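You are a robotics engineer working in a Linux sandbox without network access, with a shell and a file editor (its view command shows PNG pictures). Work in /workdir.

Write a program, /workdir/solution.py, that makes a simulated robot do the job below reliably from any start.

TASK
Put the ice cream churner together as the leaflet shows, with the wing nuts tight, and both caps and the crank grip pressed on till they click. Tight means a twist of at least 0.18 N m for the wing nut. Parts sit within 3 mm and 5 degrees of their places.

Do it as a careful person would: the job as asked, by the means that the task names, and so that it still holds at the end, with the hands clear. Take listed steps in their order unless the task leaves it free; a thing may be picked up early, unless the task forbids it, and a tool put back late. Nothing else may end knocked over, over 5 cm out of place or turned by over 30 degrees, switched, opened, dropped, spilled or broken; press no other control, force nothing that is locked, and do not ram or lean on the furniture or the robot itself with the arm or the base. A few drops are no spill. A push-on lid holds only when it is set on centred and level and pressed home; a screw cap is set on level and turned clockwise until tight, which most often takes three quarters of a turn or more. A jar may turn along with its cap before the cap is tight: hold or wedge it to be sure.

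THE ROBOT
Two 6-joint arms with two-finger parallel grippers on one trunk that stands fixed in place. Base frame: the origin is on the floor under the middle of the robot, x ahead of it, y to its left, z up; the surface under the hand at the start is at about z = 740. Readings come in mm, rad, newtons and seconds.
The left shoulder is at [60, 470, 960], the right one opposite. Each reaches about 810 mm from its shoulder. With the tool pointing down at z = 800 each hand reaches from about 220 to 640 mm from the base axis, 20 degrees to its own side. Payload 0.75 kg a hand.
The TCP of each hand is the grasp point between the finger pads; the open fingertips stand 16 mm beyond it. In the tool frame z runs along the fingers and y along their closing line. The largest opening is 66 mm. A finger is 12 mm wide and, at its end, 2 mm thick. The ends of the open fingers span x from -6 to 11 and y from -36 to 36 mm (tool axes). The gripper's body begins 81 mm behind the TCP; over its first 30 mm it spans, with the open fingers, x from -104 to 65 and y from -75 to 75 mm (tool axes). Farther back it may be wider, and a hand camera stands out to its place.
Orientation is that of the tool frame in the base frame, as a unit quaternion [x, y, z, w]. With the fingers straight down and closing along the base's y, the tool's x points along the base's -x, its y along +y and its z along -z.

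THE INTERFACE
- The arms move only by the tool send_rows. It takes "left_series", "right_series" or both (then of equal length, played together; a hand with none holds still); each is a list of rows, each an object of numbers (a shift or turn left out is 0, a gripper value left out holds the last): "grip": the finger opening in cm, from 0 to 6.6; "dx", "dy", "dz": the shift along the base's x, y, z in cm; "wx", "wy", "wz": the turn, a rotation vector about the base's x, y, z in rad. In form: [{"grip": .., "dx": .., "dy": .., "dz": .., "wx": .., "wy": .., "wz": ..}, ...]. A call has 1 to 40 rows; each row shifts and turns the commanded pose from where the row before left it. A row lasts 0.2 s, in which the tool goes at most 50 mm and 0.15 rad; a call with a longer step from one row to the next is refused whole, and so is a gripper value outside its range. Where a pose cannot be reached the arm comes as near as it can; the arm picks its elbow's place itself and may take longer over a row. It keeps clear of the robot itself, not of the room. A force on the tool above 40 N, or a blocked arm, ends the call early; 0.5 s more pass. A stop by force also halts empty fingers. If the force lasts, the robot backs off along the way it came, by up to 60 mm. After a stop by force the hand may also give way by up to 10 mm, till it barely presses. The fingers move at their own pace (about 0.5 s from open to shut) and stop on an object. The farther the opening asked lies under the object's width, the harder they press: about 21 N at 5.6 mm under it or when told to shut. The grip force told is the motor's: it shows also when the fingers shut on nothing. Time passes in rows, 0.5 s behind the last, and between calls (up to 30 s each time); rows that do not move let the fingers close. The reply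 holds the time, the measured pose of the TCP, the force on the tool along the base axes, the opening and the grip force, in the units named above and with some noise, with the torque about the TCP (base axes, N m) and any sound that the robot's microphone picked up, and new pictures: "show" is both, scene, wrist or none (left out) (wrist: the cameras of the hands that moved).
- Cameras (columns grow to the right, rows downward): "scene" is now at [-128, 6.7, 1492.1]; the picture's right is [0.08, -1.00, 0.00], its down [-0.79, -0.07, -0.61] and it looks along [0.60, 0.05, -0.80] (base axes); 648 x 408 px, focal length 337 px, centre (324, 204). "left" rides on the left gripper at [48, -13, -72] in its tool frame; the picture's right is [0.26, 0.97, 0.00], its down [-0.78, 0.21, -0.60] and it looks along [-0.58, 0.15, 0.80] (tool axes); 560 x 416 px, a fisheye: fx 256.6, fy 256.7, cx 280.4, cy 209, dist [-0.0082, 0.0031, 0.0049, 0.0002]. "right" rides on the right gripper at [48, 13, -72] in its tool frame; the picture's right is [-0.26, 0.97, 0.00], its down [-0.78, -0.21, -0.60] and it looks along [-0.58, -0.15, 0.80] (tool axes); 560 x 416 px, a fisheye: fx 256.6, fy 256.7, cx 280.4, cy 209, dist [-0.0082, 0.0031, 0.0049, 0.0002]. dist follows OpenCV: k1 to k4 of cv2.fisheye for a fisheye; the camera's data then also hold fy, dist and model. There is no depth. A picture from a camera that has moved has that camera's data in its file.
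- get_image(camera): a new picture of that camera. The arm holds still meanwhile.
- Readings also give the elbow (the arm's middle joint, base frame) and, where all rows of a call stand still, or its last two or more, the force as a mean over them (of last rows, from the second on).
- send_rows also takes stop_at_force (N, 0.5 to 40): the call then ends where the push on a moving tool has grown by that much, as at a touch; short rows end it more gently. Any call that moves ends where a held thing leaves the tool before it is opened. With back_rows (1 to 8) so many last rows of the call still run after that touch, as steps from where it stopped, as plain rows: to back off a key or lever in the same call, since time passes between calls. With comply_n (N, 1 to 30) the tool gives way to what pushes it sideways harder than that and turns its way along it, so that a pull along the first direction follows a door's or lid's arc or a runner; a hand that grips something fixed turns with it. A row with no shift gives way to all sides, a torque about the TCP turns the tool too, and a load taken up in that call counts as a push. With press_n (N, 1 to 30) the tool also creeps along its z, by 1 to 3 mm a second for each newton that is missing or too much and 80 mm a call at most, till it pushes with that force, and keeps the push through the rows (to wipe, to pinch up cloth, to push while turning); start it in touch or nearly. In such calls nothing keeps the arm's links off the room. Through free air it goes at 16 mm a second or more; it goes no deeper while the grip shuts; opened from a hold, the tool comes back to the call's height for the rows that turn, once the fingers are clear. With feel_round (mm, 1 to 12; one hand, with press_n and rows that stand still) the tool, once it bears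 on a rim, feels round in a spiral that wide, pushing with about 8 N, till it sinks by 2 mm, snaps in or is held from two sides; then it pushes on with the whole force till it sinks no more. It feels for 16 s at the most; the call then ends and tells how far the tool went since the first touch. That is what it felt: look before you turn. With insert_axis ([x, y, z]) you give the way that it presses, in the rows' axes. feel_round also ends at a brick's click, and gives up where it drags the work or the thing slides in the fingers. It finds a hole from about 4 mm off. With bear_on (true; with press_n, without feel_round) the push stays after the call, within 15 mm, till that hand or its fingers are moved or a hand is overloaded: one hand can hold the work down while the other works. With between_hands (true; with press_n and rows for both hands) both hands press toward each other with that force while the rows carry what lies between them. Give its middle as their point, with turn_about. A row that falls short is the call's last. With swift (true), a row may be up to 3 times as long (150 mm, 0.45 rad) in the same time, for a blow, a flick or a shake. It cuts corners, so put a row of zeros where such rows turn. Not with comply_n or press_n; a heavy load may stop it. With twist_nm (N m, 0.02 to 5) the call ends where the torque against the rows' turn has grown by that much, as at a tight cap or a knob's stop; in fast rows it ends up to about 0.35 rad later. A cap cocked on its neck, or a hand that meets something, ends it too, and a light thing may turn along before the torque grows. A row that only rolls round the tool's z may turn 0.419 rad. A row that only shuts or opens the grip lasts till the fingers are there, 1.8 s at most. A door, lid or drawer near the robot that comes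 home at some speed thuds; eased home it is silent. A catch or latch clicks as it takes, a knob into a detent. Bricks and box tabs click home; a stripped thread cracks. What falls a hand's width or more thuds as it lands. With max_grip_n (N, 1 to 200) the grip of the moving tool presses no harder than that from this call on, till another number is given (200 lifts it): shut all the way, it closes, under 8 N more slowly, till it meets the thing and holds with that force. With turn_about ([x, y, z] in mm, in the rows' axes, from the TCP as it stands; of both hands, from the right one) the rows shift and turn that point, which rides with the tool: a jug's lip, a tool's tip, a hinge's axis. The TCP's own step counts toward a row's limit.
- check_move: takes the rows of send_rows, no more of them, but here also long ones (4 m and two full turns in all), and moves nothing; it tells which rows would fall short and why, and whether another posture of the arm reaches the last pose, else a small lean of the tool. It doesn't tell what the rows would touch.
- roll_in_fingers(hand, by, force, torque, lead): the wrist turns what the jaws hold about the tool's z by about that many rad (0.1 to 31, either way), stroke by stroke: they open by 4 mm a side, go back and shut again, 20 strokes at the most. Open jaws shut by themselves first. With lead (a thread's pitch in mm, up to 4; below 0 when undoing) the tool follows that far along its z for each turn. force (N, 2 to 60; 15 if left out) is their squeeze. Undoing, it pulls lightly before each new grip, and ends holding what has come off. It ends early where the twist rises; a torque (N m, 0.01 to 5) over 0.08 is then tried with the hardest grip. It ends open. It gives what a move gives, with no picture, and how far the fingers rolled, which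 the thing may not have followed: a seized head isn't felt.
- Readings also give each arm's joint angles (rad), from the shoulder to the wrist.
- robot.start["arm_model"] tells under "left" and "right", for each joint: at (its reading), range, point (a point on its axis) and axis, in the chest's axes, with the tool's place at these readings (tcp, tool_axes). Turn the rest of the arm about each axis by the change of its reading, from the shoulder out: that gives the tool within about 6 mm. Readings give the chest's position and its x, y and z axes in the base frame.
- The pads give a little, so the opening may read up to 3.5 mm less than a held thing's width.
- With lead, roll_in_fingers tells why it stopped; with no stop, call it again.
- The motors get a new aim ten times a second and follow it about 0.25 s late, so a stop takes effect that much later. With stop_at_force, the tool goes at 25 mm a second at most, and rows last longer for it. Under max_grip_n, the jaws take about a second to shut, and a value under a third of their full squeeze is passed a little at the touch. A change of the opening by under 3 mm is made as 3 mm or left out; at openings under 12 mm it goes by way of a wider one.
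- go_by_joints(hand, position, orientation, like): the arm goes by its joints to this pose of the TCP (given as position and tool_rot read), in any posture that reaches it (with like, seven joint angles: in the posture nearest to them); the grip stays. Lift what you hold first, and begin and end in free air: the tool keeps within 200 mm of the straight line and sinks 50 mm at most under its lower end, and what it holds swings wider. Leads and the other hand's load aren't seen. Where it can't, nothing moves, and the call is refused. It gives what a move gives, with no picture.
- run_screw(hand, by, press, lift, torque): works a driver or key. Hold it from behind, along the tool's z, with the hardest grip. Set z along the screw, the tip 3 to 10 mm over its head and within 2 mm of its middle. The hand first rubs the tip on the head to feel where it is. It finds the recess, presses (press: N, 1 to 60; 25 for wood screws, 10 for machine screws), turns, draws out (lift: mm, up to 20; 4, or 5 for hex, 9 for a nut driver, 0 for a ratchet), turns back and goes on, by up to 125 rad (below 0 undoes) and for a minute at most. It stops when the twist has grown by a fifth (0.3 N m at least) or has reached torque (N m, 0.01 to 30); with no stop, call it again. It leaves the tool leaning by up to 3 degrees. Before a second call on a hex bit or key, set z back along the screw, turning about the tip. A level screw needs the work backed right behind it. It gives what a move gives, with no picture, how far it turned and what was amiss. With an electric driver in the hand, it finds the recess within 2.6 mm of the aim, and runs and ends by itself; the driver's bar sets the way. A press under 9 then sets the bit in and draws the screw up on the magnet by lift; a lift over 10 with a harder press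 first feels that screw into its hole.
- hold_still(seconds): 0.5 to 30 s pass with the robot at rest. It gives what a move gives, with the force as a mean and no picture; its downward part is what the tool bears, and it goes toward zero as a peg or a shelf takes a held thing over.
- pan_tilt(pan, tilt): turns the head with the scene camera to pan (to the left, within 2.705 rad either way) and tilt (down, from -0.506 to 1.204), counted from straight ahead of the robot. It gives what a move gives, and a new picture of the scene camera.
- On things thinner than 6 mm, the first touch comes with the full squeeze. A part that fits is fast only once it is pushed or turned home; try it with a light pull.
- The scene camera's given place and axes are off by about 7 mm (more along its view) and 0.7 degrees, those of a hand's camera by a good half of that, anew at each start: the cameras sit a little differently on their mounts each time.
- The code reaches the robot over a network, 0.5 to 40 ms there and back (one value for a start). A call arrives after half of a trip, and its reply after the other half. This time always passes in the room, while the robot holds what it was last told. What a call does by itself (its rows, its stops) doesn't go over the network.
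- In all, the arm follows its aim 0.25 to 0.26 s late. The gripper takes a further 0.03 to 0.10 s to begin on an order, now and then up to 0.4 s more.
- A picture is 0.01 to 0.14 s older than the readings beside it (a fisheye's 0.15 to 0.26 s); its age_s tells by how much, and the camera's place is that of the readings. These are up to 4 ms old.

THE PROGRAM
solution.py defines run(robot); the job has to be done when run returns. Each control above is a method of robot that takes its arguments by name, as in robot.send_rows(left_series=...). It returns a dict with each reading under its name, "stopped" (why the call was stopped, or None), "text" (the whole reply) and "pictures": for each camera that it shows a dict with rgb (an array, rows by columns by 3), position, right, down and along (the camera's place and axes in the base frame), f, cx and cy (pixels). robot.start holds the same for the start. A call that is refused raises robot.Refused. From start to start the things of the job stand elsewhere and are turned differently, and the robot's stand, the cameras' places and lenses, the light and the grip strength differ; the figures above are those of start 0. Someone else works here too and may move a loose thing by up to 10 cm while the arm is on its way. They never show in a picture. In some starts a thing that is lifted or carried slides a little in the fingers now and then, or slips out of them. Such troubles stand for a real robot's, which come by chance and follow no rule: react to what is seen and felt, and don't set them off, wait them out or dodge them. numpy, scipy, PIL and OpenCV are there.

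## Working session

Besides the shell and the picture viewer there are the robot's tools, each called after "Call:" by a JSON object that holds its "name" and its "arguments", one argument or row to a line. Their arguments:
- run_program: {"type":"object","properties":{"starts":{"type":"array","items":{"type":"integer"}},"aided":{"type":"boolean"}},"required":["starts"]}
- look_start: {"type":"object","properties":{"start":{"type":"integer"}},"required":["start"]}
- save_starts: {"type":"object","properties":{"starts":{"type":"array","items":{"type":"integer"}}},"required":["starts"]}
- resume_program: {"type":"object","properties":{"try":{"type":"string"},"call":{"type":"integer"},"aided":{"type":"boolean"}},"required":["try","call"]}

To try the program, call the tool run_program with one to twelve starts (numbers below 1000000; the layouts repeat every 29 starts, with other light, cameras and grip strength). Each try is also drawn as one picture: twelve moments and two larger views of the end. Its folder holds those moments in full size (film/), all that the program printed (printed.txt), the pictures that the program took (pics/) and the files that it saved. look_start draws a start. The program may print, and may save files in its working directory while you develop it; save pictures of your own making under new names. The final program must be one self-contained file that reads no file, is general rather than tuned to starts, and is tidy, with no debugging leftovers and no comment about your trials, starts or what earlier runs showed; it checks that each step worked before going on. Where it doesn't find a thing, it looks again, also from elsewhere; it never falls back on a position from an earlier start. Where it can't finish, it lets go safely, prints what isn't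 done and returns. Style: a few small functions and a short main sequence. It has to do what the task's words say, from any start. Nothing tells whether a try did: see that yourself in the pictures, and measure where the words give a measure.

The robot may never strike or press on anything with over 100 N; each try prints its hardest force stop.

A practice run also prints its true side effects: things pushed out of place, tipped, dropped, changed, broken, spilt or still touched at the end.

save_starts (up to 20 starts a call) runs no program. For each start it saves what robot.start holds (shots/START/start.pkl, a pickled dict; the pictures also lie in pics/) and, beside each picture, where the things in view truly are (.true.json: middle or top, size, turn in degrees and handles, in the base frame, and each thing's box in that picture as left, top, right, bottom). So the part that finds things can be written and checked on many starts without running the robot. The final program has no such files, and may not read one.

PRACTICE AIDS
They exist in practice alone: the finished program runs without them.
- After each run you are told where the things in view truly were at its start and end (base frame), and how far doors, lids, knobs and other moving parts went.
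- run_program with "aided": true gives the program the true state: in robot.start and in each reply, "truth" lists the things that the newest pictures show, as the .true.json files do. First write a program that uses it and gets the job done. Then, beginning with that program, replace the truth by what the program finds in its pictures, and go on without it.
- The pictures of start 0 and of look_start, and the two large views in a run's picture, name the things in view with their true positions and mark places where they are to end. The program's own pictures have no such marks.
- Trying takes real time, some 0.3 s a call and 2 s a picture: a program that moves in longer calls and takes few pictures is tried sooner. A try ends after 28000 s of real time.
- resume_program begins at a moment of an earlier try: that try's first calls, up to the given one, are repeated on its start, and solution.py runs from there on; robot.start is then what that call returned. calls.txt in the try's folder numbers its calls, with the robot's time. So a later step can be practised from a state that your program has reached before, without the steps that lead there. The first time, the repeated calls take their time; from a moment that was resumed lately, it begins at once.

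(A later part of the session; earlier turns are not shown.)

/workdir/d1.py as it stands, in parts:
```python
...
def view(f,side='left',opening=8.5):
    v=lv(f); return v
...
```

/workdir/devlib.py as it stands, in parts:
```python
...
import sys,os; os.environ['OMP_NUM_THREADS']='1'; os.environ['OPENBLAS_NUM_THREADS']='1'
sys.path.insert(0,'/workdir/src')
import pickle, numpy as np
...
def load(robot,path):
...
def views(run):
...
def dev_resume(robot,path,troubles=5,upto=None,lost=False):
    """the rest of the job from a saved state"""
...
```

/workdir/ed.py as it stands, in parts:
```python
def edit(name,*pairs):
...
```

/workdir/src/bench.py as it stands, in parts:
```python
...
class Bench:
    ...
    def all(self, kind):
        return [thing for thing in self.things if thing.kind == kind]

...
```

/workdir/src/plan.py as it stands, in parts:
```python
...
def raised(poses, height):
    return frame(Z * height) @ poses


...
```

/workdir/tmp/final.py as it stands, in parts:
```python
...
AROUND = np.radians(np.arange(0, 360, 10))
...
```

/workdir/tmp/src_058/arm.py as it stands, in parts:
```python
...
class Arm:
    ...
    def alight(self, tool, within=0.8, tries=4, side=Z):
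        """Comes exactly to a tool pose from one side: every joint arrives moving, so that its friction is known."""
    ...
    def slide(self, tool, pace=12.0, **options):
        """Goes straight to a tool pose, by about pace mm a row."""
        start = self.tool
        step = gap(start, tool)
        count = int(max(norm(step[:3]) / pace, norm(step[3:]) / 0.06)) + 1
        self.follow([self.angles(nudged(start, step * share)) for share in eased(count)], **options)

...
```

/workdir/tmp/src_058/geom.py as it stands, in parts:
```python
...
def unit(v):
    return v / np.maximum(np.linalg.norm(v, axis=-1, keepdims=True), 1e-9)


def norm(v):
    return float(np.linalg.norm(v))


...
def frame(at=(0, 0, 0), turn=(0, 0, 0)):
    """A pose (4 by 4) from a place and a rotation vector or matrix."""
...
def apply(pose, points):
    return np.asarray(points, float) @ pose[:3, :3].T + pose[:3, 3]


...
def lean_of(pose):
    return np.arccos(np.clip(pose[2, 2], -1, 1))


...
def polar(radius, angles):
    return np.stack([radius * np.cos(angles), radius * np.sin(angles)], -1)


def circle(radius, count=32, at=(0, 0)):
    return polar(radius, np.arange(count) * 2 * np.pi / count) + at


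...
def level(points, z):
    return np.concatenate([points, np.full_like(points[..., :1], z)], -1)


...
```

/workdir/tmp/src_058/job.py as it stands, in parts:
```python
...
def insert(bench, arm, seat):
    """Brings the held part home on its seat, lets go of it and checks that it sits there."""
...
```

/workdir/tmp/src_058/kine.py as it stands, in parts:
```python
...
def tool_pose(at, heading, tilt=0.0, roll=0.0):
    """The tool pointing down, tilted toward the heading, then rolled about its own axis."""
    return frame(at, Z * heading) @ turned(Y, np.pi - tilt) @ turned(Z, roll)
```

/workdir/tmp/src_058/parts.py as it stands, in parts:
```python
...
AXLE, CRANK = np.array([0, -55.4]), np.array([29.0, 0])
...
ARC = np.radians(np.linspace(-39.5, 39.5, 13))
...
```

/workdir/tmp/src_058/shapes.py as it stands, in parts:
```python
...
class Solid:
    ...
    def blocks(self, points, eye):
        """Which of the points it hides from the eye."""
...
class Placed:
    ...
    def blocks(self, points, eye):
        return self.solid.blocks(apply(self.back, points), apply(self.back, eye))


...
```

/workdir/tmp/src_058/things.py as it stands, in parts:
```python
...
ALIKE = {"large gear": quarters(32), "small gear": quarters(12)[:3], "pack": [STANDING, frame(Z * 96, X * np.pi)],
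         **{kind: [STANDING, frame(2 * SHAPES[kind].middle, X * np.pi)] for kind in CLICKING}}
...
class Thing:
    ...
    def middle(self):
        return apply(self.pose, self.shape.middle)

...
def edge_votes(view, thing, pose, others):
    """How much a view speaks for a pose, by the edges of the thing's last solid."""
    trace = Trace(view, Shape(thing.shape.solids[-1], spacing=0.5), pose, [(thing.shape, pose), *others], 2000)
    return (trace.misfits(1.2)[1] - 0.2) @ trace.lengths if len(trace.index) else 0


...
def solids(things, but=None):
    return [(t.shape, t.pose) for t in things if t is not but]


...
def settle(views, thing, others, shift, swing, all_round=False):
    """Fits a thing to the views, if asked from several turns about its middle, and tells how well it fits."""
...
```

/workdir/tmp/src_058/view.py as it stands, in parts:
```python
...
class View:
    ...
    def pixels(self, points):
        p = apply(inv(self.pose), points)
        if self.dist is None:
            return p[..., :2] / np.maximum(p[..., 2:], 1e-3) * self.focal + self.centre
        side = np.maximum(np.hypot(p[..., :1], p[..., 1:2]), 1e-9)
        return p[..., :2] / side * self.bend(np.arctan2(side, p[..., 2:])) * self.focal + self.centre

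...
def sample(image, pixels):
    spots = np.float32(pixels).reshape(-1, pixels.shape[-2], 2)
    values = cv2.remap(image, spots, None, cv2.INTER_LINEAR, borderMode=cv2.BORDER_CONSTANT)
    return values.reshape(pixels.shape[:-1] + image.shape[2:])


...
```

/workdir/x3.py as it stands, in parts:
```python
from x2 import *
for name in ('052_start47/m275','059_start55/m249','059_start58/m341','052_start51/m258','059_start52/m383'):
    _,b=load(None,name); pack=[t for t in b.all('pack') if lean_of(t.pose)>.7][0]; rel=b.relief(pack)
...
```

```bash
cd /workdir; python3 - <<'E'
from ed import edit
edit('bench',("arm.alight(frame(-3 * along) @ pinch, 0.7, 1, along)","arm.alight(frame(-3 * along) @ pinch, 1.2, 3, along)"),
 ("raised(paths[way][-1], 4)])","raised(paths[way][-1], 14)])"),
 ("arm.slide(raised(paths[way][-1], -2))","arm.slide(raised(paths[way][-1], -2), pace=4)"))
edit('plan',("STUB, STAGES = np.array([56.4, 0, 97.9]), np.linspace(0, 1, 8)","STAGES = np.linspace(0, 1, 8)"))
edit('parts',("AXLE, CRANK = np.array([0, -55.4]), np.array([29.0, 0])","AXLE, CRANK, STUB = np.array([0, -55.4]), np.array([29.0, 0]), np.array([56.4, 0, 97.9])"),("rod(5, 96, 99, (56.4, 0))","rod(5, 96, 99, STUB[:2])"))
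edit('things',(("def hole_votes","def orient"),'''def face_tones(view, pose, points, facing, others):
    """The tones at points on a face of a thing, which of them the view shows, and how well it sees that face."""
    eye, points = view.pose[:3, 3], apply(pose, points)
    shown, squarely = sample(view.clear, view.pixels(points)) > 0, unit(eye - points[0]) @ pose[:3, :3] @ facing
    for shape, place in others:
        shown &= ~shape.blocks(apply(inv(place), points), apply(inv(place), eye))
    weight = squarely * (500 / norm(eye - points[0])) ** 2
    return sample(view.tone, view.pixels(points)), shown, weight * (squarely >= 0.3 and shown[:12].all())


def hole_votes(view, thing, pose, others):
    """How much a view speaks for a pose of the grip or a cap, by the dark hole that only its foot has."""
    up = 1 if apply(inv(pose), view.pose[:3, 3])[2] > 0 else -1
    rings = np.r_[circle(0.12, 4), circle(0.28, 8), circle(0.6, 12)] * thing.radius
    tones, shown, weight = face_tones(view, pose, level(rings, thing.length * (up > 0)), up * Z, others)
    if not weight or shown.sum() < 16:
        return 0
    darkness = 1 - np.sort(tones[:12].mean(1))[2] / np.median(tones[12:][shown[12:]].mean(1))
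    return -up * min(darkness - 0.1, 0.14) * weight


def stub_votes(view, pose, others):
    """How much a view speaks for a pose of a pack, by the pale stub that only its top has."""
    spots = np.r_[STUB + level(np.r_[circle(1.5, 4), circle(4, 8)], 0), level(polar(STUB[0], ARC[1:-1]), 96)]
    tones, shown, weight = face_tones(view, pose, spots, Z, others)
    if not weight or shown.sum() < 18:
        return 0
    paleness = 1 - np.median(tones[12:, 0][shown[12:]]) / np.sort(tones[:12, 0])[-4]
    return min(paleness - 0.15, 0.15) * weight


'''),
("        votes[i] += edge_votes(view, thing, pose, others)","        votes[i] += stub_votes(view, pose, others) if thing.kind == \"pack\" else edge_votes(view, thing, pose, others)"))
E
cat > tmp/q2.py <<'E'
import sys; sys.path.insert(0,'/workdir')
from devlib import *
from job import *
import things,glob
for run,state in [('065_start58','409'),('065_start58','352'),('064_start55','402'),('059_start55','249'),('059_start58','341'),('052_start47','275')]:
    r,b=load(None,f'{run}/m{state}')
    P=[t for t in b.all('pack') if lean_of(t.pose)>.7]
    if not P: print(run,state,'none'); continue
    p=P[0]; V=views(run); n0=int(state)
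    print(run,state,p.middle,p.pose[:3,2])
    for n,v in V.items():
        if n0-38<n<=n0+4:
            if sample(v.clear,v.pixels(p.middle[None]))[0]==0: continue
            out=[]
            t=Thing('pack',p.pose); settle([v],t,[],1.5,0.03)
            for pose in p.pose@ALIKE['pack']:
                spots = np.r_[STUB + level(np.r_[circle(1.5, 4), circle(4, 8)], 0), level(polar(STUB[0], ARC[1:-1]), 96)]
                tones, shown, w = face_tones(v, pose, spots, Z, solids(b.things,p))
                pale=1 - np.median(tones[12:, 0]) / max(np.sort(tones[:12, 0])[-4],1e-3)
                out+=[round(float(x),2) for x in (stub_votes(v,pose,solids(b.things,p)),pale if w else 0,edge_votes(v,p,pose,solids(b.things,p)))]
            print('  ',n,int(norm(v.pose[:3,3]-p.middle)),out[:3],out[3:])
E
OMP_NUM_THREADS=1 python3 tmp/q2.py
```

```text
065_start58 409 [445.1   55.59 756.21] [-0.79 -0.61  0.01]
   381 409 [0.0, 0.0, 0.0] [-0.01, 0.13, -2.29]
   383 400 [0.0, 0.0, 0.9] [0.0, 0.0, -3.08]
   385 344 [0.0, 0.0, 0.0] [0.0, 0.0, 1.88]
   387 318 [0.0, 0.0, 6.11] [0.0, 0.0, 1.04]
   391 406 [0.0, 0.0, -0.8] [0.0, 0.0, 0.0]
   398 496 [0.05, 0.32, 0.47] [0.0, 0.0, 0.0]
   400 480 [0.0, 0.0, 0.89] [0.0, 0.0, 0.0]
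   402 391 [0.0, 0.0, 1.98] [0.0, 0.0, 0.0]
   406 379 [0.0, 0.0, 0.0] [0.0, 0.0, 0.0]
   408 466 [0.0, 0.0, 0.0] [0.0, 0.0, 0.0]
   412 136 [0.0, 0.0, -2.42] [0.0, 0.0, 3.96]
065_start58 352 [525.82 122.08 754.69] [0.8  0.6  0.01]
   344 130 [0.0, 0.0, -4.54] [0.0, 0.0, 0.0]
   352 131 [0.0, 0.0, 0.0] [0.0, 0.0, -4.64]
   355 150 [0.0, 0.0, -8.59] [0.0, 0.0, 0.0]
064_start55 402 [360.21 106.03 755.46] [-0.4  -0.92  0.01]
   374 399 [0.0, 0.0, 0.0] [-0.04, 0.1, -2.93]
   376 369 [0.0, 0.0, 0.0] [-0.04, 0.11, -4.5]
   380 308 [0.0, 0.0, 5.83] [0.0, 0.0, 0.95]
   382 332 [0.0, 0.0, -0.53] [0.0, 0.0, 1.76]
   384 371 [0.0, 0.0, 0.85] [0.0, 0.0, -3.26]
   391 542 [0.0, 0.0, 0.0] [0.0, 0.0, 0.0]
   393 518 [0.0, 0.0, 0.0] [0.0, 0.0, 0.0]
   395 409 [0.0, 0.0, 0.0] [0.0, 0.0, 0.0]
   399 355 [0.0, 0.0, 0.0] [0.0, 0.0, 0.0]
   401 477 [0.0, 0.0, 0.0] [0.0, 0.0, 0.0]
   405 151 [0.0, 0.0, 6.94] [0.0, 0.0, 2.92]
059_start55 249 [340.09  89.36 755.94] [-0.11 -0.99  0.  ]
   221 464 [0.0, 0.0, 0.0] [-0.06, 0.07, -3.13]
   223 406 [0.0, 0.0, 0.0] [-0.12, 0.03, -3.74]
   227 298 [0.0, 0.0, 0.0] [0.0, 0.0, -2.24]
   229 293 [0.0, 0.0, 0.72] [0.0, 0.0, -1.99]
   231 393 [0.0, 0.0, 0.0] [-0.07, 0.04, -1.87]
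   240 537 [0.0, 0.0, 0.0] [0.0, 0.0, 0.0]
   242 455 [0.0, 0.0, 0.0] [0.0, 0.0, 0.0]
   246 345 [0.0, 0.0, 0.0] [0.0, 0.0, 0.0]
   248 504 [0.0, 0.0, 0.0] [0.0, 0.0, 0.0]
   252 153 [0.0, 0.0, 0.0] [0.0, 0.0, -2.75]
059_start58 341 [548.46 132.51 756.32] [0.91 0.42 0.01]
   311 471 [0.0, 0.0, 3.71] [0.0, 0.0, -0.41]
   313 361 [0.0, 0.0, 1.75] [0.0, 0.0, -1.58]
   315 382 [0.0, 0.0, 0.0] [0.0, 0.0, -2.89]
   317 389 [0.0, 0.0, 0.0] [-0.1, 0.02, -4.33]
   319 388 [0.0, 0.0, 0.0] [-0.13, 0.03, -2.5]
   330 543 [0.0, 0.0, 0.0] [0.0, 0.0, 0.0]
   332 554 [0.0, 0.0, 0.0] [-0.06, 0.03, -3.37]
   334 461 [0.0, 0.0, 0.0] [-0.07, 0.05, -0.77]
   338 488 [0.0, 0.0, 0.0] [-0.12, 0.02, -3.62]
   340 543 [0.0, 0.0, 0.0] [-0.08, 0.02, -3.01]
   344 144 [0.0, 0.0, -0.2] [0.0, 0.0, 0.0]
052_start47 275 [368.54 374.73 755.14] [-0.61 -0.79 -0.01]
   243 502 [-0.12, 0.01, -4.6] [0.0, 0.0, 0.0]
   279 178 [0.0, 0.0, -1.18] [0.0, 0.0, 0.0]
```

```bash
cd /workdir; sed -i 's/return min(paleness - 0.15, 0.15) \* weight/return min(paleness - 0.17, 0.15) * weight/' src/things.py; cat > tmp/q3.py <<'E'
import sys; sys.path.insert(0,'/workdir')
from devlib import *
from job import *
for run,ns in [('065_start58',(355,423,438,442,446,450,458,461,465,473,476)),('064_start55',(405,413,416)),('067_start58',(355,372,376,391))]:
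    V=views(run)
    for n in ns:
        v=V[n]; p=Thing('pack',[q for k,q in v.things if k=='pack' and lean_of(q)>.7][0]); settle([v],p,[],8,0.15)
        print(run,n,round(p.score,2),[round(float(stub_votes(v,q,[])),2) for q in p.pose@ALIKE['pack']])
E
OMP_NUM_THREADS=1 python3 tmp/q3.py; cat > solution.py <<'E'
import sys; sys.path.insert(0,'/workdir')
from devlib import *
def run(robot): dev_resume(robot,'059_start58/m341',8,upto='pack')
E
```

```text
065_start58 355 0.67 [0.0, 0.0]
065_start58 423 0.5 [1.45, 0.0]
065_start58 438 0.49 [1.46, 0.0]
065_start58 442 0.48 [0.0, 0.0]
065_start58 446 0.48 [1.46, 0.0]
065_start58 450 0.54 [0.0, 0.0]
065_start58 458 0.68 [0.0, 0.0]
065_start58 461 0.43 [-1.63, 0.0]
065_start58 465 0.58 [0.0, 0.0]
065_start58 473 0.61 [0.0, 0.0]
065_start58 476 0.47 [1.51, 0.0]
064_start55 405 0.67 [0.0, 0.0]
064_start55 413 0.56 [0.0, 0.0]
064_start55 416 0.59 [1.32, 0.0]
067_start58 355 0.6 [0.0, 0.0]
067_start58 372 0.66 [1.6, 0.0]
067_start58 376 0.66 [0.0, 0.0]
067_start58 391 0.67 [0.0, 0.0]
```

Call:
{"name": "resume_program", "arguments": {
  "try": "059_start58",
  "call": 341
}}

```text
start 58: the program ran to its end; ended at 1058 s after 77 calls; force stops 0; side effects: none; picture: runs/068_start58/film.png
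truly, at the start (base frame, mm): churn tub middle [432.0, 101.0, 823.0], turned -90.0 degrees; cold pack middle [655.0, 193.0, 789.0], turned 162.0 degrees; cold pack middle [770.0, 472.0, 789.0], turned -169.0 degrees; cold pack middle [491.0, 572.0, 789.0], turned -153.0 degrees; cold pack middle [588.0, 169.0, 789.0], turned 170.0 degrees; churn can middle [502.0, 346.0, 797.0], turned -82.0 degrees; churn dasher middle [350.0, 462.0, 826.0], turned 91.0 degrees; churn lid middle [366.0, 297.0, 753.0], turned 64.0 degrees; churn bridge middle [554.0, -147.0, 759.0], turned 25.0 degrees; small gear middle [396.0, -352.0, 750.0], turned -146.0 degrees; large gear middle [589.0, 26.0, 754.0], turned -114.0 degrees; wing nut middle [320.0, -70.0, 746.0], turned 26.0 degrees; wing nut middle [382.0, -83.0, 746.0], turned 90.0 degrees; white shaft cap middle [269.0, -311.0, 748.0], turned 175.0 degrees; black axle cap middle [537.0, -74.0, 748.0], turned -143.0 degrees; wooden crank grip middle [429.0, -286.0, 749.0], turned 154.0 degrees
truly, at the end (base frame, mm): churn tub middle [321.0, -33.0, 823.0], turned -31.0 degrees; cold pack middle [271.0, -47.0, 801.0], turned -167.0 degrees; cold pack middle [333.0, -85.0, 801.0], turned -77.0 degrees; cold pack middle [309.0, 16.0, 801.0], turned 104.0 degrees; cold pack middle [371.0, -23.0, 801.0], turned 12.0 degrees; churn can middle [502.0, 346.0, 797.0], turned -82.0 degrees; churn dasher middle [350.0, 462.0, 826.0], turned 91.0 degrees; churn lid middle [366.0, 297.0, 753.0], turned 64.0 degrees; churn bridge middle [554.0, -147.0, 759.0], turned 25.0 degrees; small gear middle [396.0, -352.0, 750.0], turned -146.0 degrees; large gear middle [589.0, 26.0, 754.0], turned -114.0 degrees; wing nut middle [481.0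, -470.0, 746.0], turned 101.0 degrees; wing nut middle [328.0, -168.0, 746.0], turned 70.0 degrees; white shaft cap middle [269.0, -311.0, 748.0], turned 175.0 degrees; black axle cap middle [537.0, -74.0, 748.0], turned -143.0 degrees; wooden crank grip middle [429.0, -286.0, 749.0], turned 154.0 degrees
STATE 341 real 0 s cpu 0 s rss 93
carry 341 pack left inf [548.46 132.51 756.32]
raising inf (np.int64(0), np.int64(0)) left
dragging 1.56 (np.int64(25), np.int64(82)) left
  see 344 pack 0.84 [ 2.08 -3.18 -1.95 -2.39 -1.04 -0.13]
  dragged 348 [16.41  0.65  7.77 -1.67 -2.44  0.74] [2.5, 2.2, 10.5]
  see 352 pack 0.82 [  5.74  -2.02   0.02  -0.01   0.1  -12.73]
STATE 352 real 23 s cpu 3 s rss 188
carry 352 pack left inf [524.33 121.47 754.31]
raising 1.42 (np.int64(0), np.int64(6)) left
  see 355 pack 0.72 [-1.33  2.35  0.84  0.67  0.63 -0.71]
  stub 366 8.4 [-2.17 -1.87 -3.68] 32.5
  raised 367 8.4 [ 2.63 -4.66 17.16 -2.05 -1.33  1.2 ]
  see 374 pack 0.5 [ 5.28 -8.46 -0.13  0.03  0.04  0.77]
STATE 374 real 59 s cpu 4 s rss 188
carry 374 pack left 4.19 [516.94 104.46 789.38]
  see 378 pack 0.55 [-0.55 -3.62  0.37 -0.01 -0.01 -0.35]
  shut 21.6 21 [ 0.89  0.1  -0.28] 32.8
  hold 389 0.55 [-0.87  2.16  0.98 -0.05 -0.35  2.24] 21.6
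  hold 392 0.62 [ 0.24  0.15  0.08  0.22 -0.49 -0.05] 21.6
  hold 394 0.66 [ 0.1   0.05  0.12  0.09 -0.07 -0.13] 21.6
  churner 0.52 [ 0.4   1.34  0.39  0.02 -0.01 -0.12] 1
  see 394 tub 0.54 [-0.32 -0.29  1.2  -0.    0.01  0.2 ]
  hold 400 0.67 [-0.2   0.06  0.09  0.03 -0.06  0.01] 21.6
  over 82 [-1.65  3.59 77.24  0.51  0.11  0.36]
  hold 403 0.65 [ 0.09  0.01 -0.01  0.02  0.03 -0.05] 21.6
  over 82 [ 0.11  0.03 81.19  0.06  0.02 -0.03]
  sink 69.0 [ 1.02 -1.13 69.2   0.02 -0.18 -0.23] [2.4, -9.4, -0.1]
  sink 61.0 [ 0.48 -0.41 61.17  0.23 -0.1  -0.03] [0.5, -3.3, -0.5]
  sink 48.0 [ 0.63 -0.14 51.83  0.03 -0.16 -0.19] [1.5, -5.5, 1.7]
  sink 30.91 [ 1.04  0.07 28.68  0.24 -0.18 -0.35] [2.8, -10.8, -1.7]
  sink 10.0 [ 1.29 -1.06 13.33 -0.13 -0.39 -0.06] [-0.4, 2.8, -1.0]
  sink 1.0 [ 0.68 -0.11  0.86  0.16 -0.18 -0.11] [-2.2, 6.8, -0.8]
  sink -0.5 [ 0.94 -2.35  0.59 -0.14 -0.26 -0.11] [0.8, -9.2, -0.6]
  hold 411 0.59 [ 0.86  0.48 -0.1   0.1  -0.43  0.48] 21.6
  home [ 1.75 -1.82  0.49 -0.03 -0.69  0.42]
  churner 0.41 [ 0.31 -0.42  0.34  0.02 -0.01  0.13] 2
  see 415 pack 0.52 [ 2.38 -1.61  0.33  0.02  0.    0.53]
STATE 415 real 148 s cpu 6 s rss 188
```

```bash
cd /workdir; cat build.py; python3 build.py solution.py; wc solution.py
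```

```text
"""build.py [OUT]: joins src/ into one file without the dev lines"""
import re,sys,ast
ORDER='geom shapes view fit kine hand parts arm things tune plan bench job'.split()
HEAD='''"""Puts the ice cream churner together as its leaflet shows.

The hands' cameras find the parts by fitting their shapes to the pictures, which also calibrates the arms.
The tub is slid to where both arms reach it, and the parts are fitted in the leaflet's order, each one checked.
Lengths are in mm, angles in rad, and poses are 4 by 4 matrices in the base frame.
"""
'''
out=[]
for name in ORDER:
    lines=[l for l in open(f'src/{name}.py').read().split('\n') if not re.match(r'from \w+ import \*',l) and not l.endswith('# DEV') and not re.match(r'\s*trace\(',l)]
    out.append('\n'.join(lines).strip('\n'))
text=HEAD+re.sub(r'\n{4,}','\n\n\n','\n\n\n'.join(out))+'\n'
tree=ast.parse(text); names=[]
for n in tree.body:
    if isinstance(n,(ast.FunctionDef,ast.ClassDef)): names.append(n.name)
    elif isinstance(n,ast.Assign): names+=[x.id for t in n.targets for x in ast.walk(t) if isinstance(x,ast.Name)]
print('twice:',{n for n in names if names.count(n)>1},'unused:',[n for n in names if len(re.findall(r'\b'+n+r'\b',text))<2 and n!='run'])
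print('long:',[i+1 for i,l in enumerate(text.split('\n')) if len(l)>120],'dev:',re.findall(r'robot\.n\b|DEG|DEV',text),text.count('\n'),'lines')
open(sys.argv[1] if len(sys.argv)>1 else 'tmp/final.py','w').write(text)
twice: set() unused: []
long: [1434] dev: [] 2150 lines
  2150  13281 106620 solution.py
```

```bash
cd /workdir; python3 - <<'E'
from ed import edit
edit('plan',(("    tools = np.array([tool_pose(middle","    shifts = level(np.r_[[(0, 0)], circle(45"),'''    tools = np.array([tool_pose(middle - level(polar(25 * (tilt > 0.8), heading), 0), heading, tilt, np.pi * flip)
                      @ frame(-CORNERS[flip]) for heading, tilt, flip in product(AROUND[::3], (0, 0.35, 0.7, 1), (0, 1))])
'''.replace("for heading, tilt, flip in product(AROUND[::3], (0, 0.35, 0.7, 1), (0, 1))])","for heading, tilt, flip in styles])").replace("    tools =","    styles = product(AROUND[::3], (0, 0.35, 0.7, 1), (0, 1))\n    tools =")))
E
python3 build.py solution.py; python3 -m pyflakes solution.py 2>&1 | head; cp -r src tmp/src_069; sed -n 1,30p solution.py; cat src/tune.py | head -120
```

```text
twice: set() unused: []
long: [] dev: [] 2151 lines
python3.13: No module named pyflakes
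"""Puts the ice cream churner together as its leaflet shows.

The hands' cameras find the parts by fitting their shapes to the pictures, which also calibrates the arms.
The tub is slid to where both arms reach it, and the parts are fitted in the leaflet's order, each one checked.
Lengths are in mm, angles in rad, and poses are 4 by 4 matrices in the base frame.
"""
from collections import namedtuple
from contextlib import suppress
from functools import cache, cached_property
from itertools import cycle, product

import cv2
import numpy as np
from numpy.linalg import inv
from scipy.spatial import ConvexHull
from scipy.spatial.transform import Rotation

X, Y, Z = np.eye(3)
TABLE = 740.0


# ---------------------------------------------------------------- geometry

def unit(v):
    return v / np.maximum(np.linalg.norm(v, axis=-1, keepdims=True), 1e-9)


def norm(v):
    return float(np.linalg.norm(v))

from things import *
from arm import *


# ---------------------------------------------------------------- calibration

ERRORS = np.array([0.05] * 6 + [3, 3, 3, 0.006, 0.006, 0.001])
SURVEY = [(0.15, 290, 1000, 0, -0.3, 0), (0.05, 420, 1030, 0.35, 0.5, 0), (-0.45, 440, 1010, 0.35, 1.2, -0.9),
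          (-0.5, 340, 980, 0, 2.5, 0), (-0.75, 520, 1040, 0.5, 0, 0), (-0.85, 450, 990, 0.35, -1.3, 1.2),
          (-1.1, 500, 980, 0.15, -0.4, 0), (-0.7, 360, 1020, 0.25, -2.4, -1.4)]
WANDER = np.repeat([0.8, 0.003], 3)


def find_mount(arm, views):
    """Finds how the camera sits on the hand, from the edges of the open fingers."""
    plain = [View(view.picture, camera_mount(arm.side)) for view in views]
    knuckles = [(fingers(OPEN, tuple(KNUCKLE)), np.eye(4))]
    fit = Fit(plain, fingers(OPEN), np.eye(4), camera_spread(plain[0], np.eye(4), 4, 0.007), knuckles)
    arm.mount = inv(fit.pose) @ camera_mount(arm.side)


def align(view, things, shift, swing):
    """Corrects the pose of a view by the things in it."""
    group = Shape(*[Placed(solid, thing.pose) for thing in things for solid in thing.shape.solids], spacing=3)
    fit = Fit(view, group, np.eye(4), camera_spread(view, np.eye(4), shift, swing))
    view.pose = inv(fit.pose) @ view.pose


def calibrate(arms, views, things):
    """Adjusts the arms' errors, the views' poses and the things' poses to each other."""
    sizes = [12] * len(arms) + [6] * len(views) + [t.freedom(1, 1).shape[1] for t in things]
    slot = dict(zip(arms + views + things, np.split(np.eye(sum(sizes)), np.cumsum(sizes))))
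    traces = [(v, t, Trace(v, t.shape, t.pose, solids(things, t), 120)) for v in views for t in things]
    for reach in (3, 3, 2, 2, 1.5, 1.2):
        terms = [(slot[arm], np.diag(ERRORS ** -2), -arm.errors / ERRORS ** 2) for arm in arms]
        for view in views:
            rows, weights = slot[view], np.repeat([8, 0.012], 3) ** -2
            miss = gap(view.pose, View.stated(view.picture))
            if view.arm:
                side, q = view.arm.side, view.q + view.arm.offsets
                joints = about(forward(side, q)[:3, 3] - view.pose[:3, 3]) @ jacobian(side, q)
                rows = rows - np.c_[joints, about(shoulder(side) - view.pose[:3, 3])] @ slot[view.arm]
                miss = gap(view.pose, view.arm.pose(view.q) @ view.arm.mount)
                weights = WANDER ** -2 / (1 + norm(miss / WANDER) ** 2 / 25)
            terms.append((rows, np.diag(weights), weights * miss))
        for view, thing, trace in traces:
            if len(trace.index) > 11:
                trace.move_to(thing.pose)
                known, pull = trace.evidence(reach)
                depth = np.r_[thing.middle - view.pose[:3, 3], 0, 0, 0] * 0.03
                blind = np.eye(6) - np.outer(known @ depth, depth) / (depth @ known @ depth + 8)
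                known, pull = blind @ known, blind @ pull
                carried = about(view.pose[:3, 3] - thing.pose[:3, 3]) @ slot[view]
                terms.append((thing.freedom(1, 0.02) @ slot[thing] - carried, known / 8, pull / 8))
        step = np.linalg.solve(sum(rows.T @ known @ rows for rows, known, _ in terms) + np.eye(sum(sizes)) / 100,
                               sum(rows.T @ pull for rows, _, pull in terms))
        for arm in arms:
            arm.correct(arm.errors + slot[arm] @ step)
        for view in views:
            view.pose = nudged(view.pose, slot[view] @ step)
        for thing in things:
            thing.pose = nudged(thing.pose, thing.freedom(1, 0.02) @ slot[thing] @ step)


def find_all(views, table, kinds, things, fallen=False):
    """Adds to the known things those that are missing."""
    for shaded, kind in product((False, True), kinds):
        while sum(thing.kind == kind for thing in things) < KINDS[kind].count:
            thing = find(views, table, kind, things, KINDS[kind].stances[:None if fallen else 1], shaded)
            if not thing:
                break
            things.append(thing)
    return things


def understand(arms, scene, views):
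    """Calibrates the arms by the things in their pictures, and gives the table and the things."""
    things = sorted(find_all([scene], Table([scene]), list(KINDS)[:5], []), key=lambda thing: -thing.score)
    things = things[:4] + [thing for thing in things[4:] if thing.score > 0.47]
    if not things:
        raise Lost("no parts are to be seen")
    for arm in arms:
        find_mount(arm, [view for view in views if view.arm is arm][:3])
    for swing in (0.05, 0.012):
        for view in views:
            view.pose = view.arm.pose(view.q) @ view.arm.mount
            align(view, things, 100 * swing + 3, swing)
        calibrate(arms, [scene] + views, things)
    for view in views:
        view.pose = view.arm.pose(view.q) @ view.arm.mount
    table = Table([scene] + views)
    things = find_all([scene] + views, table, KINDS, [])
    for thing in things:
        orient(best_views(views, thing, 6), thing, solids(things, thing))
    calibrate(arms, [scene] + views, things)
    table = Table([scene] + views)
    for bridge in (thing for thing in things if thing.kind == "bridge"):
        table.avoid(bridge.middle)
    return table, things


def tour(robot, arms, move, round_=0):
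    """Looks the table over with the head and with both hands, from other places in each round."""
    views = []
    for arm in arms:
        move(arm, arm.home())
    scene = View(robot.pan_tilt(pan=0, tilt=0.9)["pictures"]["scene"])
    for arm in arms:
        for stance in SURVEY:
            move(arm, arm.over(*stance + np.sin(2.0 * round_) * np.array([0.14, 0, 0, 0, 0.45, 0])))
            views.append(arm.look())
        move(arm, arm.home())
    return scene, views
```

Call:
{"name": "run_program", "arguments": {
  "starts": [59,60,61,62,63,64]
}}

```text
start 59: the program ran to its end; ended at 3902 s after 1495 calls; force stops 0; side effects: ch grip on the floor; picture: runs/069_start59/film.png
truly, at the start (base frame, mm): churn tub middle [531.0, 101.0, 823.0], turned -5.0 degrees; cold pack middle [629.0, 233.0, 789.0], turned 81.0 degrees; cold pack middle [463.0, 249.0, 789.0], turned 58.0 degrees; cold pack middle [637.0, 294.0, 789.0], turned 98.0 degrees; cold pack middle [345.0, 186.0, 789.0], turned -178.0 degrees; churn can middle [612.0, 392.0, 797.0], turned 139.0 degrees; churn dasher middle [474.0, 413.0, 826.0], turned 74.0 degrees; churn lid middle [302.0, 370.0, 753.0], turned -112.0 degrees; churn bridge middle [594.0, -124.0, 773.0], turned 108.0 degrees; small gear middle [344.0, -239.0, 750.0], turned 169.0 degrees; large gear middle [345.0, 63.0, 754.0], turned -105.0 degrees; wing nut middle [402.0, -294.0, 746.0], turned 2.0 degrees; wing nut middle [448.0, -370.0, 746.0], turned 165.0 degrees; white shaft cap middle [263.0, -312.0, 748.0], turned -72.0 degrees; black axle cap middle [312.0, -323.0, 748.0], turned 47.0 degrees; wooden crank grip middle [474.0, -62.0, 749.0], turned -174.0 degrees
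truly, at the end (base frame, mm): churn tub middle [325.0, -36.0, 823.0], turned -29.0 degrees; cold pack middle [339.0, -85.0, 801.0], turned -74.0 degrees; cold pack middle [375.0, -21.0, 801.0], turned 16.0 degrees; cold pack middle [274.0, -49.0, 801.0], turned -165.0 degrees; cold pack middle [311.0, 13.0, 801.0], turned 106.0 degrees; churn can middle [325.0, -35.0, 809.0], turned 85.0 degrees; churn dasher middle [324.0, -36.0, 842.0], turned -171.0 degrees; churn lid middle [325.0, -36.0, 874.0], turned -2.0 degrees; churn bridge middle [337.0, -13.0, 908.0], turned 151.0 degrees; small gear middle [324.0, -36.0, 907.0], turned -179.0 degrees; large gear middle [352.0, 12.0, 912.0], turned 70.0 degrees; wing nut middle [403.0, -80.0, 907.0], turned 179.0 degrees; wing nut middle [246.0, 8.0, 907.0], turned -172.0 degrees; white shaft cap middle [263.0, -312.0, 748.0], turned -72.0 degrees; black axle cap middle [312.0, -323.0, 748.0], turned 47.0 degrees
Trying again: stopped in row 7 (left hand): the held thing left the tool; the commanded pose is now the measured one.
Trying again: the large gear is not where it was.
Trying again: the grip does not go in.
Trying again: the grip does not click.
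Trying again: the grip is not on its pin.
Trying again: the grip does not click.
Trying again: the grip is not on its pin.
Trying again: the grip is not to be seen.
Trying again: the grip is not to be seen.
Trying again: the grip is not to be seen.
Trying again: the grip is not to be seen.
Trying again: the grip is not to be seen.
Trying again: the grip is not to be seen.
Trying again: the grip is not to be seen.
Trying again: the grip is not to be seen.
Not done: grip, black cap, white cap.

start 60: the program ran to its end; ended at 2360 s after 1007 calls; force stops 0; side effects: none; picture: runs/069_start60/film.png
truly, at the start (base frame, mm): churn tub middle [547.0, 116.0, 823.0], turned 19.0 degrees; cold pack middle [562.0, 582.0, 789.0], turned 172.0 degrees; cold pack middle [611.0, 423.0, 789.0], turned -52.0 degrees; cold pack middle [542.0, 318.0, 789.0], turned 104.0 degrees; cold pack middle [698.0, 319.0, 789.0], turned -98.0 degrees; churn can middle [455.0, 523.0, 797.0], turned 147.0 degrees; churn dasher middle [340.0, 195.0, 826.0], turned 167.0 degrees; churn lid middle [366.0, 335.0, 753.0], turned -100.0 degrees; churn bridge middle [592.0, -180.0, 773.0], turned 83.0 degrees; small gear middle [322.0, -21.0, 750.0], turned 109.0 degrees; large gear middle [472.0, -283.0, 754.0], turned -176.0 degrees; wing nut middle [365.0, -402.0, 746.0], turned 56.0 degrees; wing nut middle [355.0, -155.0, 746.0], turned -162.0 degrees; white shaft cap middle [299.0, -337.0, 748.0], turned -116.0 degrees; black axle cap middle [340.0, 92.0, 748.0], turned -75.0 degrees; wooden crank grip middle [441.0, -150.0, 749.0], turned 93.0 degrees
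truly, at the end (base frame, mm): churn tub middle [375.0, -79.0, 823.0], turned -41.0 degrees; cold pack middle [373.0, -27.0, 801.0], turned 93.0 degrees; cold pack middle [324.0, -80.0, 801.0], turned -178.0 degrees; cold pack middle [428.0, -76.0, 801.0], turned 4.0 degrees; cold pack middle [380.0, -130.0, 801.0], turned -86.0 degrees; churn can middle [375.0, -79.0, 809.0], turned 121.0 degrees; churn dasher middle [375.0, -80.0, 842.0], turned -131.0 degrees; churn lid middle [375.0, -79.0, 876.0], turned -56.0 degrees; churn bridge middle [393.0, -59.0, 908.0], turned 138.0 degrees; small gear middle [375.0, -80.0, 907.0], turned 132.0 degrees; large gear middle [413.0, -38.0, 912.0], turned 142.0 degrees; wing nut middle [443.0, -138.0, 907.0], turned -25.0 degrees; wing nut middle [308.0, -20.0, 907.0], turned 17.0 degrees; white shaft cap middle [375.0, -79.0, 927.0], turned 116.0 degrees; black axle cap middle [412.0, -37.0, 926.0], turned 1.0 degrees; wooden crank grip middle [390.0, -20.0, 928.0], turned -52.0 degrees
Trying again: the grip lies otherwise than thought.
Trying again: the can is not where it was.
Trying again: the fingers missed the nut.
Trying again: the nut is not where it was.
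The churner is put together.

start 61: the program ran to its end; ended at 2095 s after 909 calls; force stops 0; side effects: none; picture: runs/069_start61/film.png
truly, at the start (base frame, mm): churn tub middle [445.0, -30.0, 823.0], turned -89.0 degrees; cold pack middle [595.0, 269.0, 789.0], turned -143.0 degrees; cold pack middle [570.0, 487.0, 789.0], turned 95.0 degrees; cold pack middle [248.0, 373.0, 789.0], turned 20.0 degrees; cold pack middle [262.0, 29.0, 789.0], turned -119.0 degrees; churn can middle [466.0, 315.0, 797.0], turned -102.0 degrees; churn dasher middle [602.0, -60.0, 826.0], turned 44.0 degrees; churn lid middle [299.0, 240.0, 753.0], turned -140.0 degrees; churn bridge middle [537.0, -271.0, 768.0], turned 104.0 degrees; small gear middle [265.0, -372.0, 750.0], turned 60.0 degrees; large gear middle [375.0, -345.0, 754.0], turned 110.0 degrees; wing nut middle [350.0, -167.0, 746.0], turned 12.0 degrees; wing nut middle [313.0, -255.0, 746.0], turned 50.0 degrees; white shaft cap middle [298.0, -201.0, 748.0], turned 88.0 degrees; black axle cap middle [249.0, -190.0, 748.0], turned -158.0 degrees; wooden crank grip middle [304.0, -114.0, 749.0], turned -51.0 degrees
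truly, at the end (base frame, mm): churn tub middle [288.0, -30.0, 823.0], turned -37.0 degrees; cold pack middle [295.0, -81.0, 801.0], turned -83.0 degrees; cold pack middle [339.0, -22.0, 801.0], turned 9.0 degrees; cold pack middle [237.0, -35.0, 801.0], turned -173.0 degrees; cold pack middle [281.0, 21.0, 801.0], turned 98.0 degrees; churn can middle [288.0, -30.0, 809.0], turned -147.0 degrees; churn dasher middle [288.0, -30.0, 842.0], turned 139.0 degrees; churn lid middle [288.0, -30.0, 876.0], turned 42.0 degrees; churn bridge middle [304.0, -9.0, 908.0], turned 143.0 degrees; small gear middle [288.0, -30.0, 907.0], turned -132.0 degrees; large gear middle [322.0, 14.0, 912.0], turned 145.0 degrees; wing nut middle [216.0, 24.0, 907.0], turned -178.0 degrees; wing nut middle [359.0, -85.0, 907.0], turned -18.0 degrees; white shaft cap middle [288.0, -30.0, 927.0], turned -15.0 degrees; black axle cap middle [322.0, 14.0, 926.0], turned 163.0 degrees; wooden crank grip middle [298.0, 31.0, 928.0], turned -174.0 degrees
The churner is put together.

start 62: the program ran to its end; ended at 3441 s after 1610 calls; force stops 0; side effects: none; picture: runs/069_start62/film.png
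truly, at the start (base frame, mm): churn tub middle [487.0, -202.0, 823.0], turned -90.0 degrees; cold pack middle [677.0, 84.0, 789.0], turned 114.0 degrees; cold pack middle [488.0, 156.0, 789.0], turned 33.0 degrees; cold pack middle [512.0, 355.0, 789.0], turned 173.0 degrees; cold pack middle [547.0, 61.0, 789.0], turned 68.0 degrees; churn can middle [358.0, 71.0, 797.0], turned -54.0 degrees; churn dasher middle [679.0, -166.0, 826.0], turned -112.0 degrees; churn lid middle [340.0, -91.0, 753.0], turned -98.0 degrees; churn bridge middle [542.0, -516.0, 768.0], turned 176.0 degrees; small gear middle [312.0, -359.0, 750.0], turned 112.0 degrees; large gear middle [474.0, -673.0, 754.0], turned 81.0 degrees; wing nut middle [466.0, -341.0, 746.0], turned -87.0 degrees; wing nut middle [317.0, -180.0, 746.0], turned 82.0 degrees; white shaft cap middle [639.0, -522.0, 748.0], turned -155.0 degrees; black axle cap middle [527.0, -333.0, 748.0], turned -78.0 degrees; wooden crank grip middle [631.0, -286.0, 749.0], turned 170.0 degrees
truly, at the end (base frame, mm): churn tub middle [395.0, -105.0, 823.0], turned -56.0 degrees; cold pack middle [407.0, -55.0, 801.0], turned 79.0 degrees; cold pack middle [345.0, -96.0, 801.0], turned 169.0 degrees; cold pack middle [447.0, -114.0, 801.0], turned -10.0 degrees; cold pack middle [387.0, -156.0, 801.0], turned -101.0 degrees; churn can middle [395.0, -105.0, 809.0], turned -92.0 degrees; churn dasher middle [396.0, -105.0, 842.0], turned -144.0 degrees; churn lid middle [396.0, -105.0, 876.0], turned 141.0 degrees; churn bridge middle [374.0, -121.0, 908.0], turned -56.0 degrees; small gear middle [396.0, -105.0, 907.0], turned 35.0 degrees; large gear middle [349.0, -137.0, 912.0], turned -57.0 degrees; wing nut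 middle [344.0, -31.0, 907.0], turned -5.0 degrees; wing nut middle [446.0, -180.0, 907.0], turned 155.0 degrees; white shaft cap middle [396.0, -105.0, 927.0], turned -105.0 degrees; black axle cap middle [349.0, -137.0, 926.0], turned -35.0 degrees; wooden crank grip middle [365.0, -161.0, 928.0], turned 171.0 degrees
Trying again: the pack does not go in.
Trying again: the pack does not go in.
Trying again: the pack does not go in.
Trying again: the pack does not go in.
Trying again: the pack does not go in.
Trying again: the pack does not go in.
Trying again: the pack does not go in.
Trying again: the pack does not go in.
Trying again: the pack does not go in.
Trying again: the pack does not go in.
Trying again: the pack does not go in.
Trying again: the pack does not go in.
Trying again: the pack does not go in.
The churner is put together.

start 63: the program ran to its end; ended at 1900 s after 841 calls; force stops 0; side effects: none; picture: runs/069_start63/film.png
truly, at the start (base frame, mm): churn tub middle [325.0, 117.0, 823.0], turned -166.0 degrees; cold pack middle [513.0, 512.0, 789.0], turned -180.0 degrees; cold pack middle [361.0, 560.0, 789.0], turned -32.0 degrees; cold pack middle [556.0, 394.0, 789.0], turned 128.0 degrees; cold pack middle [467.0, 275.0, 789.0], turned 129.0 degrees; churn can middle [395.0, 439.0, 797.0], turned 8.0 degrees; churn dasher middle [246.0, 289.0, 826.0], turned 177.0 degrees; churn lid middle [240.0, 470.0, 753.0], turned -116.0 degrees; churn bridge middle [472.0, -156.0, 773.0], turned -83.0 degrees; small gear middle [521.0, 47.0, 750.0], turned 56.0 degrees; large gear middle [345.0, -238.0, 754.0], turned -1.0 degrees; wing nut middle [265.0, -362.0, 746.0], turned 109.0 degrees; wing nut middle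 [290.0, -91.0, 746.0], turned 53.0 degrees; white shaft cap middle [411.0, -12.0, 748.0], turned -27.0 degrees; black axle cap middle [371.0, -340.0, 748.0], turned 75.0 degrees; wooden crank grip middle [304.0, -150.0, 749.0], turned -178.0 degrees
truly, at the end (base frame, mm): churn tub middle [287.0, -21.0, 823.0], turned 148.0 degrees; cold pack middle [236.0, -31.0, 801.0], turned -168.0 degrees; cold pack middle [299.0, -70.0, 801.0], turned -77.0 degrees; cold pack middle [338.0, -9.0, 801.0], turned 14.0 degrees; cold pack middle [275.0, 29.0, 801.0], turned 103.0 degrees; churn can middle [287.0, -21.0, 809.0], turned 119.0 degrees; churn lid middle [287.0, -22.0, 874.0], turned 24.0 degrees; churn bridge middle [274.0, -43.0, 908.0], turned -32.0 degrees; small gear middle [287.0, -21.0, 907.0], turned 58.0 degrees; large gear middle [258.0, -68.0, 912.0], turned -33.0 degrees; wing nut middle [210.0, 27.0, 907.0], turned 22.0 degrees; wing nut middle [363.0, -68.0, 907.0], turned -23.0 degrees; white shaft cap middle [287.0, -21.0, 927.0], turned -26.0 degrees; black axle cap middle [258.0, -68.0, 926.0], turned -112.0 degrees; wooden crank grip middle [283.0, -83.0, 928.0], turned -29.0 degrees
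The churner is put together.

start 64: the program ran to its end; ended at 3540 s after 1495 calls; force stops 0; side effects: none; picture: runs/069_start64/film.png
truly, at the start (base frame, mm): churn tub middle [442.0, 51.0, 823.0], turned -92.0 degrees; cold pack middle [522.0, 485.0, 789.0], turned -150.0 degrees; cold pack middle [447.0, 223.0, 789.0], turned -172.0 degrees; cold pack middle [679.0, 506.0, 789.0], turned 10.0 degrees; cold pack middle [543.0, 216.0, 789.0], turned -2.0 degrees; churn can middle [351.0, 497.0, 797.0], turned 4.0 degrees; churn dasher middle [594.0, 87.0, 826.0], turned 158.0 degrees; churn lid middle [384.0, 354.0, 753.0], turned 170.0 degrees; churn bridge middle [558.0, -171.0, 773.0], turned 41.0 degrees; small gear middle [315.0, 170.0, 750.0], turned 14.0 degrees; large gear middle [308.0, -183.0, 754.0], turned 2.0 degrees; wing nut middle [361.0, -311.0, 746.0], turned 26.0 degrees; wing nut middle [290.0, 22.0, 746.0], turned 87.0 degrees; white shaft cap middle [317.0, -53.0, 748.0], turned 125.0 degrees; black axle cap middle [418.0, -222.0, 748.0], turned 158.0 degrees; wooden crank grip middle [521.0, -399.0, 749.0], turned -76.0 degrees
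truly, at the end (base frame, mm): churn tub middle [317.0, -44.0, 823.0], turned -37.0 degrees; cold pack middle [311.0, 7.0, 801.0], turned 96.0 degrees; cold pack middle [266.0, -50.0, 801.0], turned -172.0 degrees; cold pack middle [325.0, -94.0, 801.0], turned -81.0 degrees; cold pack middle [370.0, -37.0, 801.0], turned 8.0 degrees; churn can middle [317.0, -43.0, 809.0], turned 154.0 degrees; churn lid middle [317.0, -44.0, 873.0], turned -25.0 degrees; churn bridge middle [333.0, -23.0, 908.0], turned 143.0 degrees; small gear middle [316.0, -44.0, 907.0], turned -174.0 degrees; large gear middle [351.0, 0.0, 912.0], turned -11.0 degrees; wing nut middle [246.0, 11.0, 907.0], turned -166.0 degrees; wing nut middle [389.0, -98.0, 907.0], turned 177.0 degrees; white shaft cap middle [456.0, -289.0, 748.0], turned -101.0 degrees; black axle cap middle [418.0, -222.0, 748.0], turned 158.0 degrees; wooden crank grip middle [327.0, 17.0, 928.0], turned 111.0 degrees
Trying again: the dasher does not go home.
Trying again: the grip does not go in.
Trying again: the grip does not go in.
Trying again: the grip is not where it was.
Trying again: the grip does not go in.
Trying again: the grip does not click.
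Trying again: the grip is not on its pin.
Trying again: the grip does not click.
Trying again: the grip is not on its pin.
Trying again: the grip does not click.
Trying again: the grip is not on its pin.
Not done: grip, black cap, white cap.
```

```bash
cd /workdir; ls runs/069_start59 runs/069_start59/pics | head -30; ls runs/069_start59/pics | wc -l; head -5 runs/069_start59/calls.txt | cut -c1-300; grep -n "snap\|click\|thud" runs/069_start59/calls.txt | cut -c1-200 | head; ls runs/069_start59/pics | tail -5
```

```text
runs/069_start59:
calls.txt
film
film.png
pics
printed.txt
solution.py

runs/069_start59/pics:
000_left.json
000_left.png
000_right.json
000_right.png
000_scene.json
000_scene.png
007_scene.json
007_scene.png
009_left.json
009_left.png
012_left.json
012_left.png
015_left.json
015_left.png
017_left.json
017_left.png
020_left.json
020_left.png
023_left.json
023_left.png
026_left.json
884
1 0.8 s go_by_joints
2 1.5 s go_by_joints
3 6.9 s send_rows
4 13.0 s send_rows
5 14.2 s pan_tilt
989_right.png
993_right.json
993_right.png
995_right.json
995_right.png
```

View /workdir/runs/069_start64/film.png

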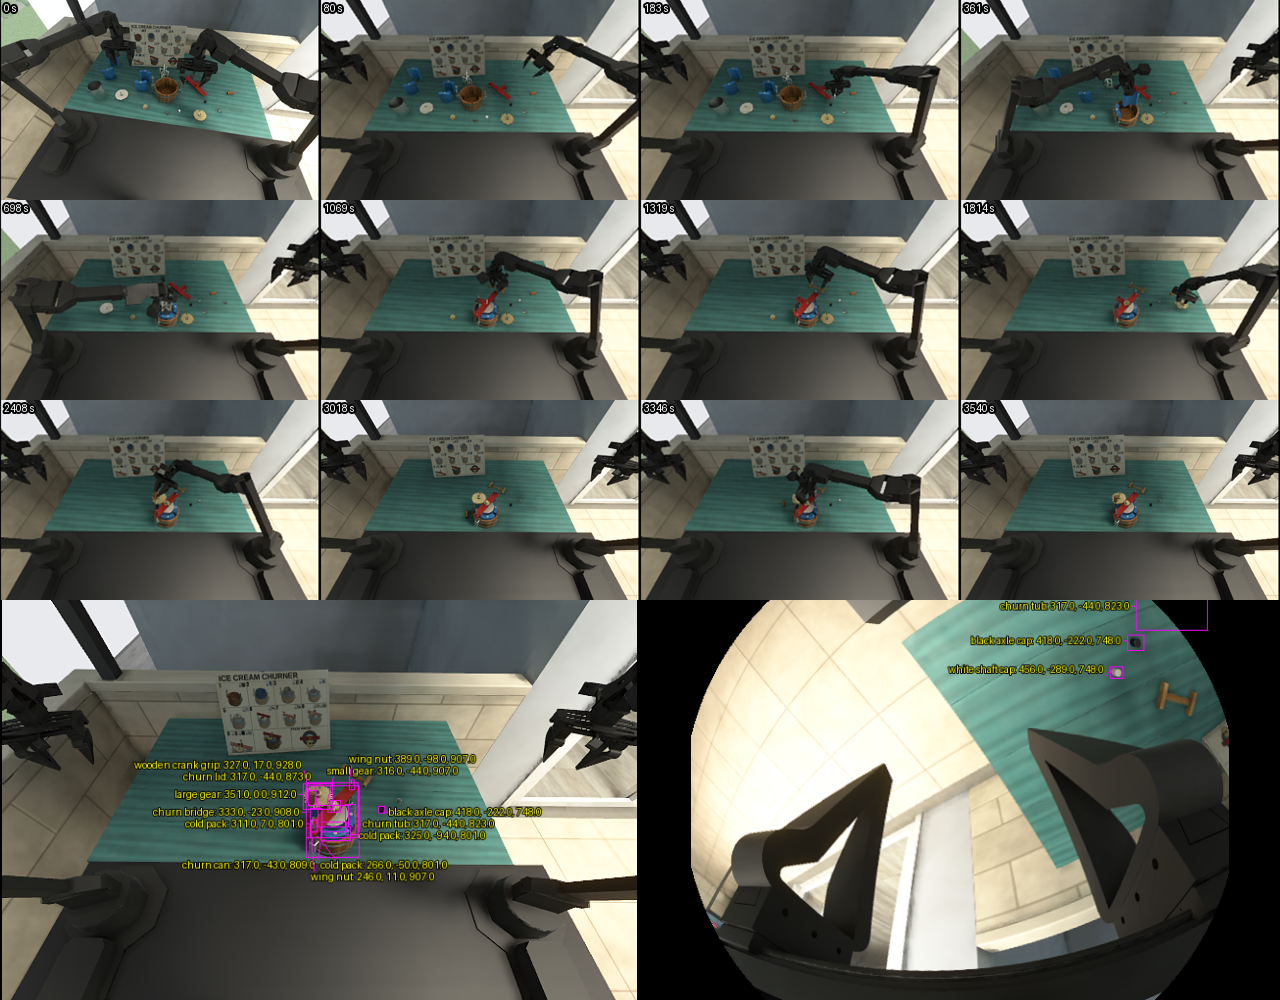

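```bash
cd /workdir; cat > tmp/cs.py <<'E'
import sys,glob,re,cv2,numpy as np
run,a,b=sys.argv[1],int(sys.argv[2]),int(sys.argv[3]); step=int(sys.argv[4]) if len(sys.argv)>4 else 1
F=sorted([(int(re.findall(r'(\d+)_',f.split('/')[-1])[0]),f) for f in glob.glob(f'/workdir/runs/{run}/pics/*.png')])
F=[(n,f) for n,f in F if a<=n<=b][::step]
import os
w=int(os.environ.get('W',230)); ims=[]
for n,f in F:
    im=cv2.imread(f)
    if im.shape[1]==560: im=im[40:340,130:430]
    im=cv2.resize(im,(w,w),interpolation=cv2.INTER_AREA if w<300 else cv2.INTER_CUBIC); cv2.putText(im,str(n)+f.split('_')[-1][0],(3,14),0,.5,(0,255,255),1); ims.append(im)
c=1840//w
while len(ims)%c: ims.append(ims[0]*0)
cv2.imwrite('/workdir/tmp/a.png',np.vstack([np.hstack(ims[i:i+c]) for i in range(0,len(ims),c)])); print(len(F))
E
awk '$2>1800 && $2<1820' runs/069_start64/calls.txt | head -3; python3 tmp/cs.py 069_start64 870 1130
```

```text
791 1800.7 s send_rows
792 1801.8 s send_rows
793 1804.6 s send_rows
69
```

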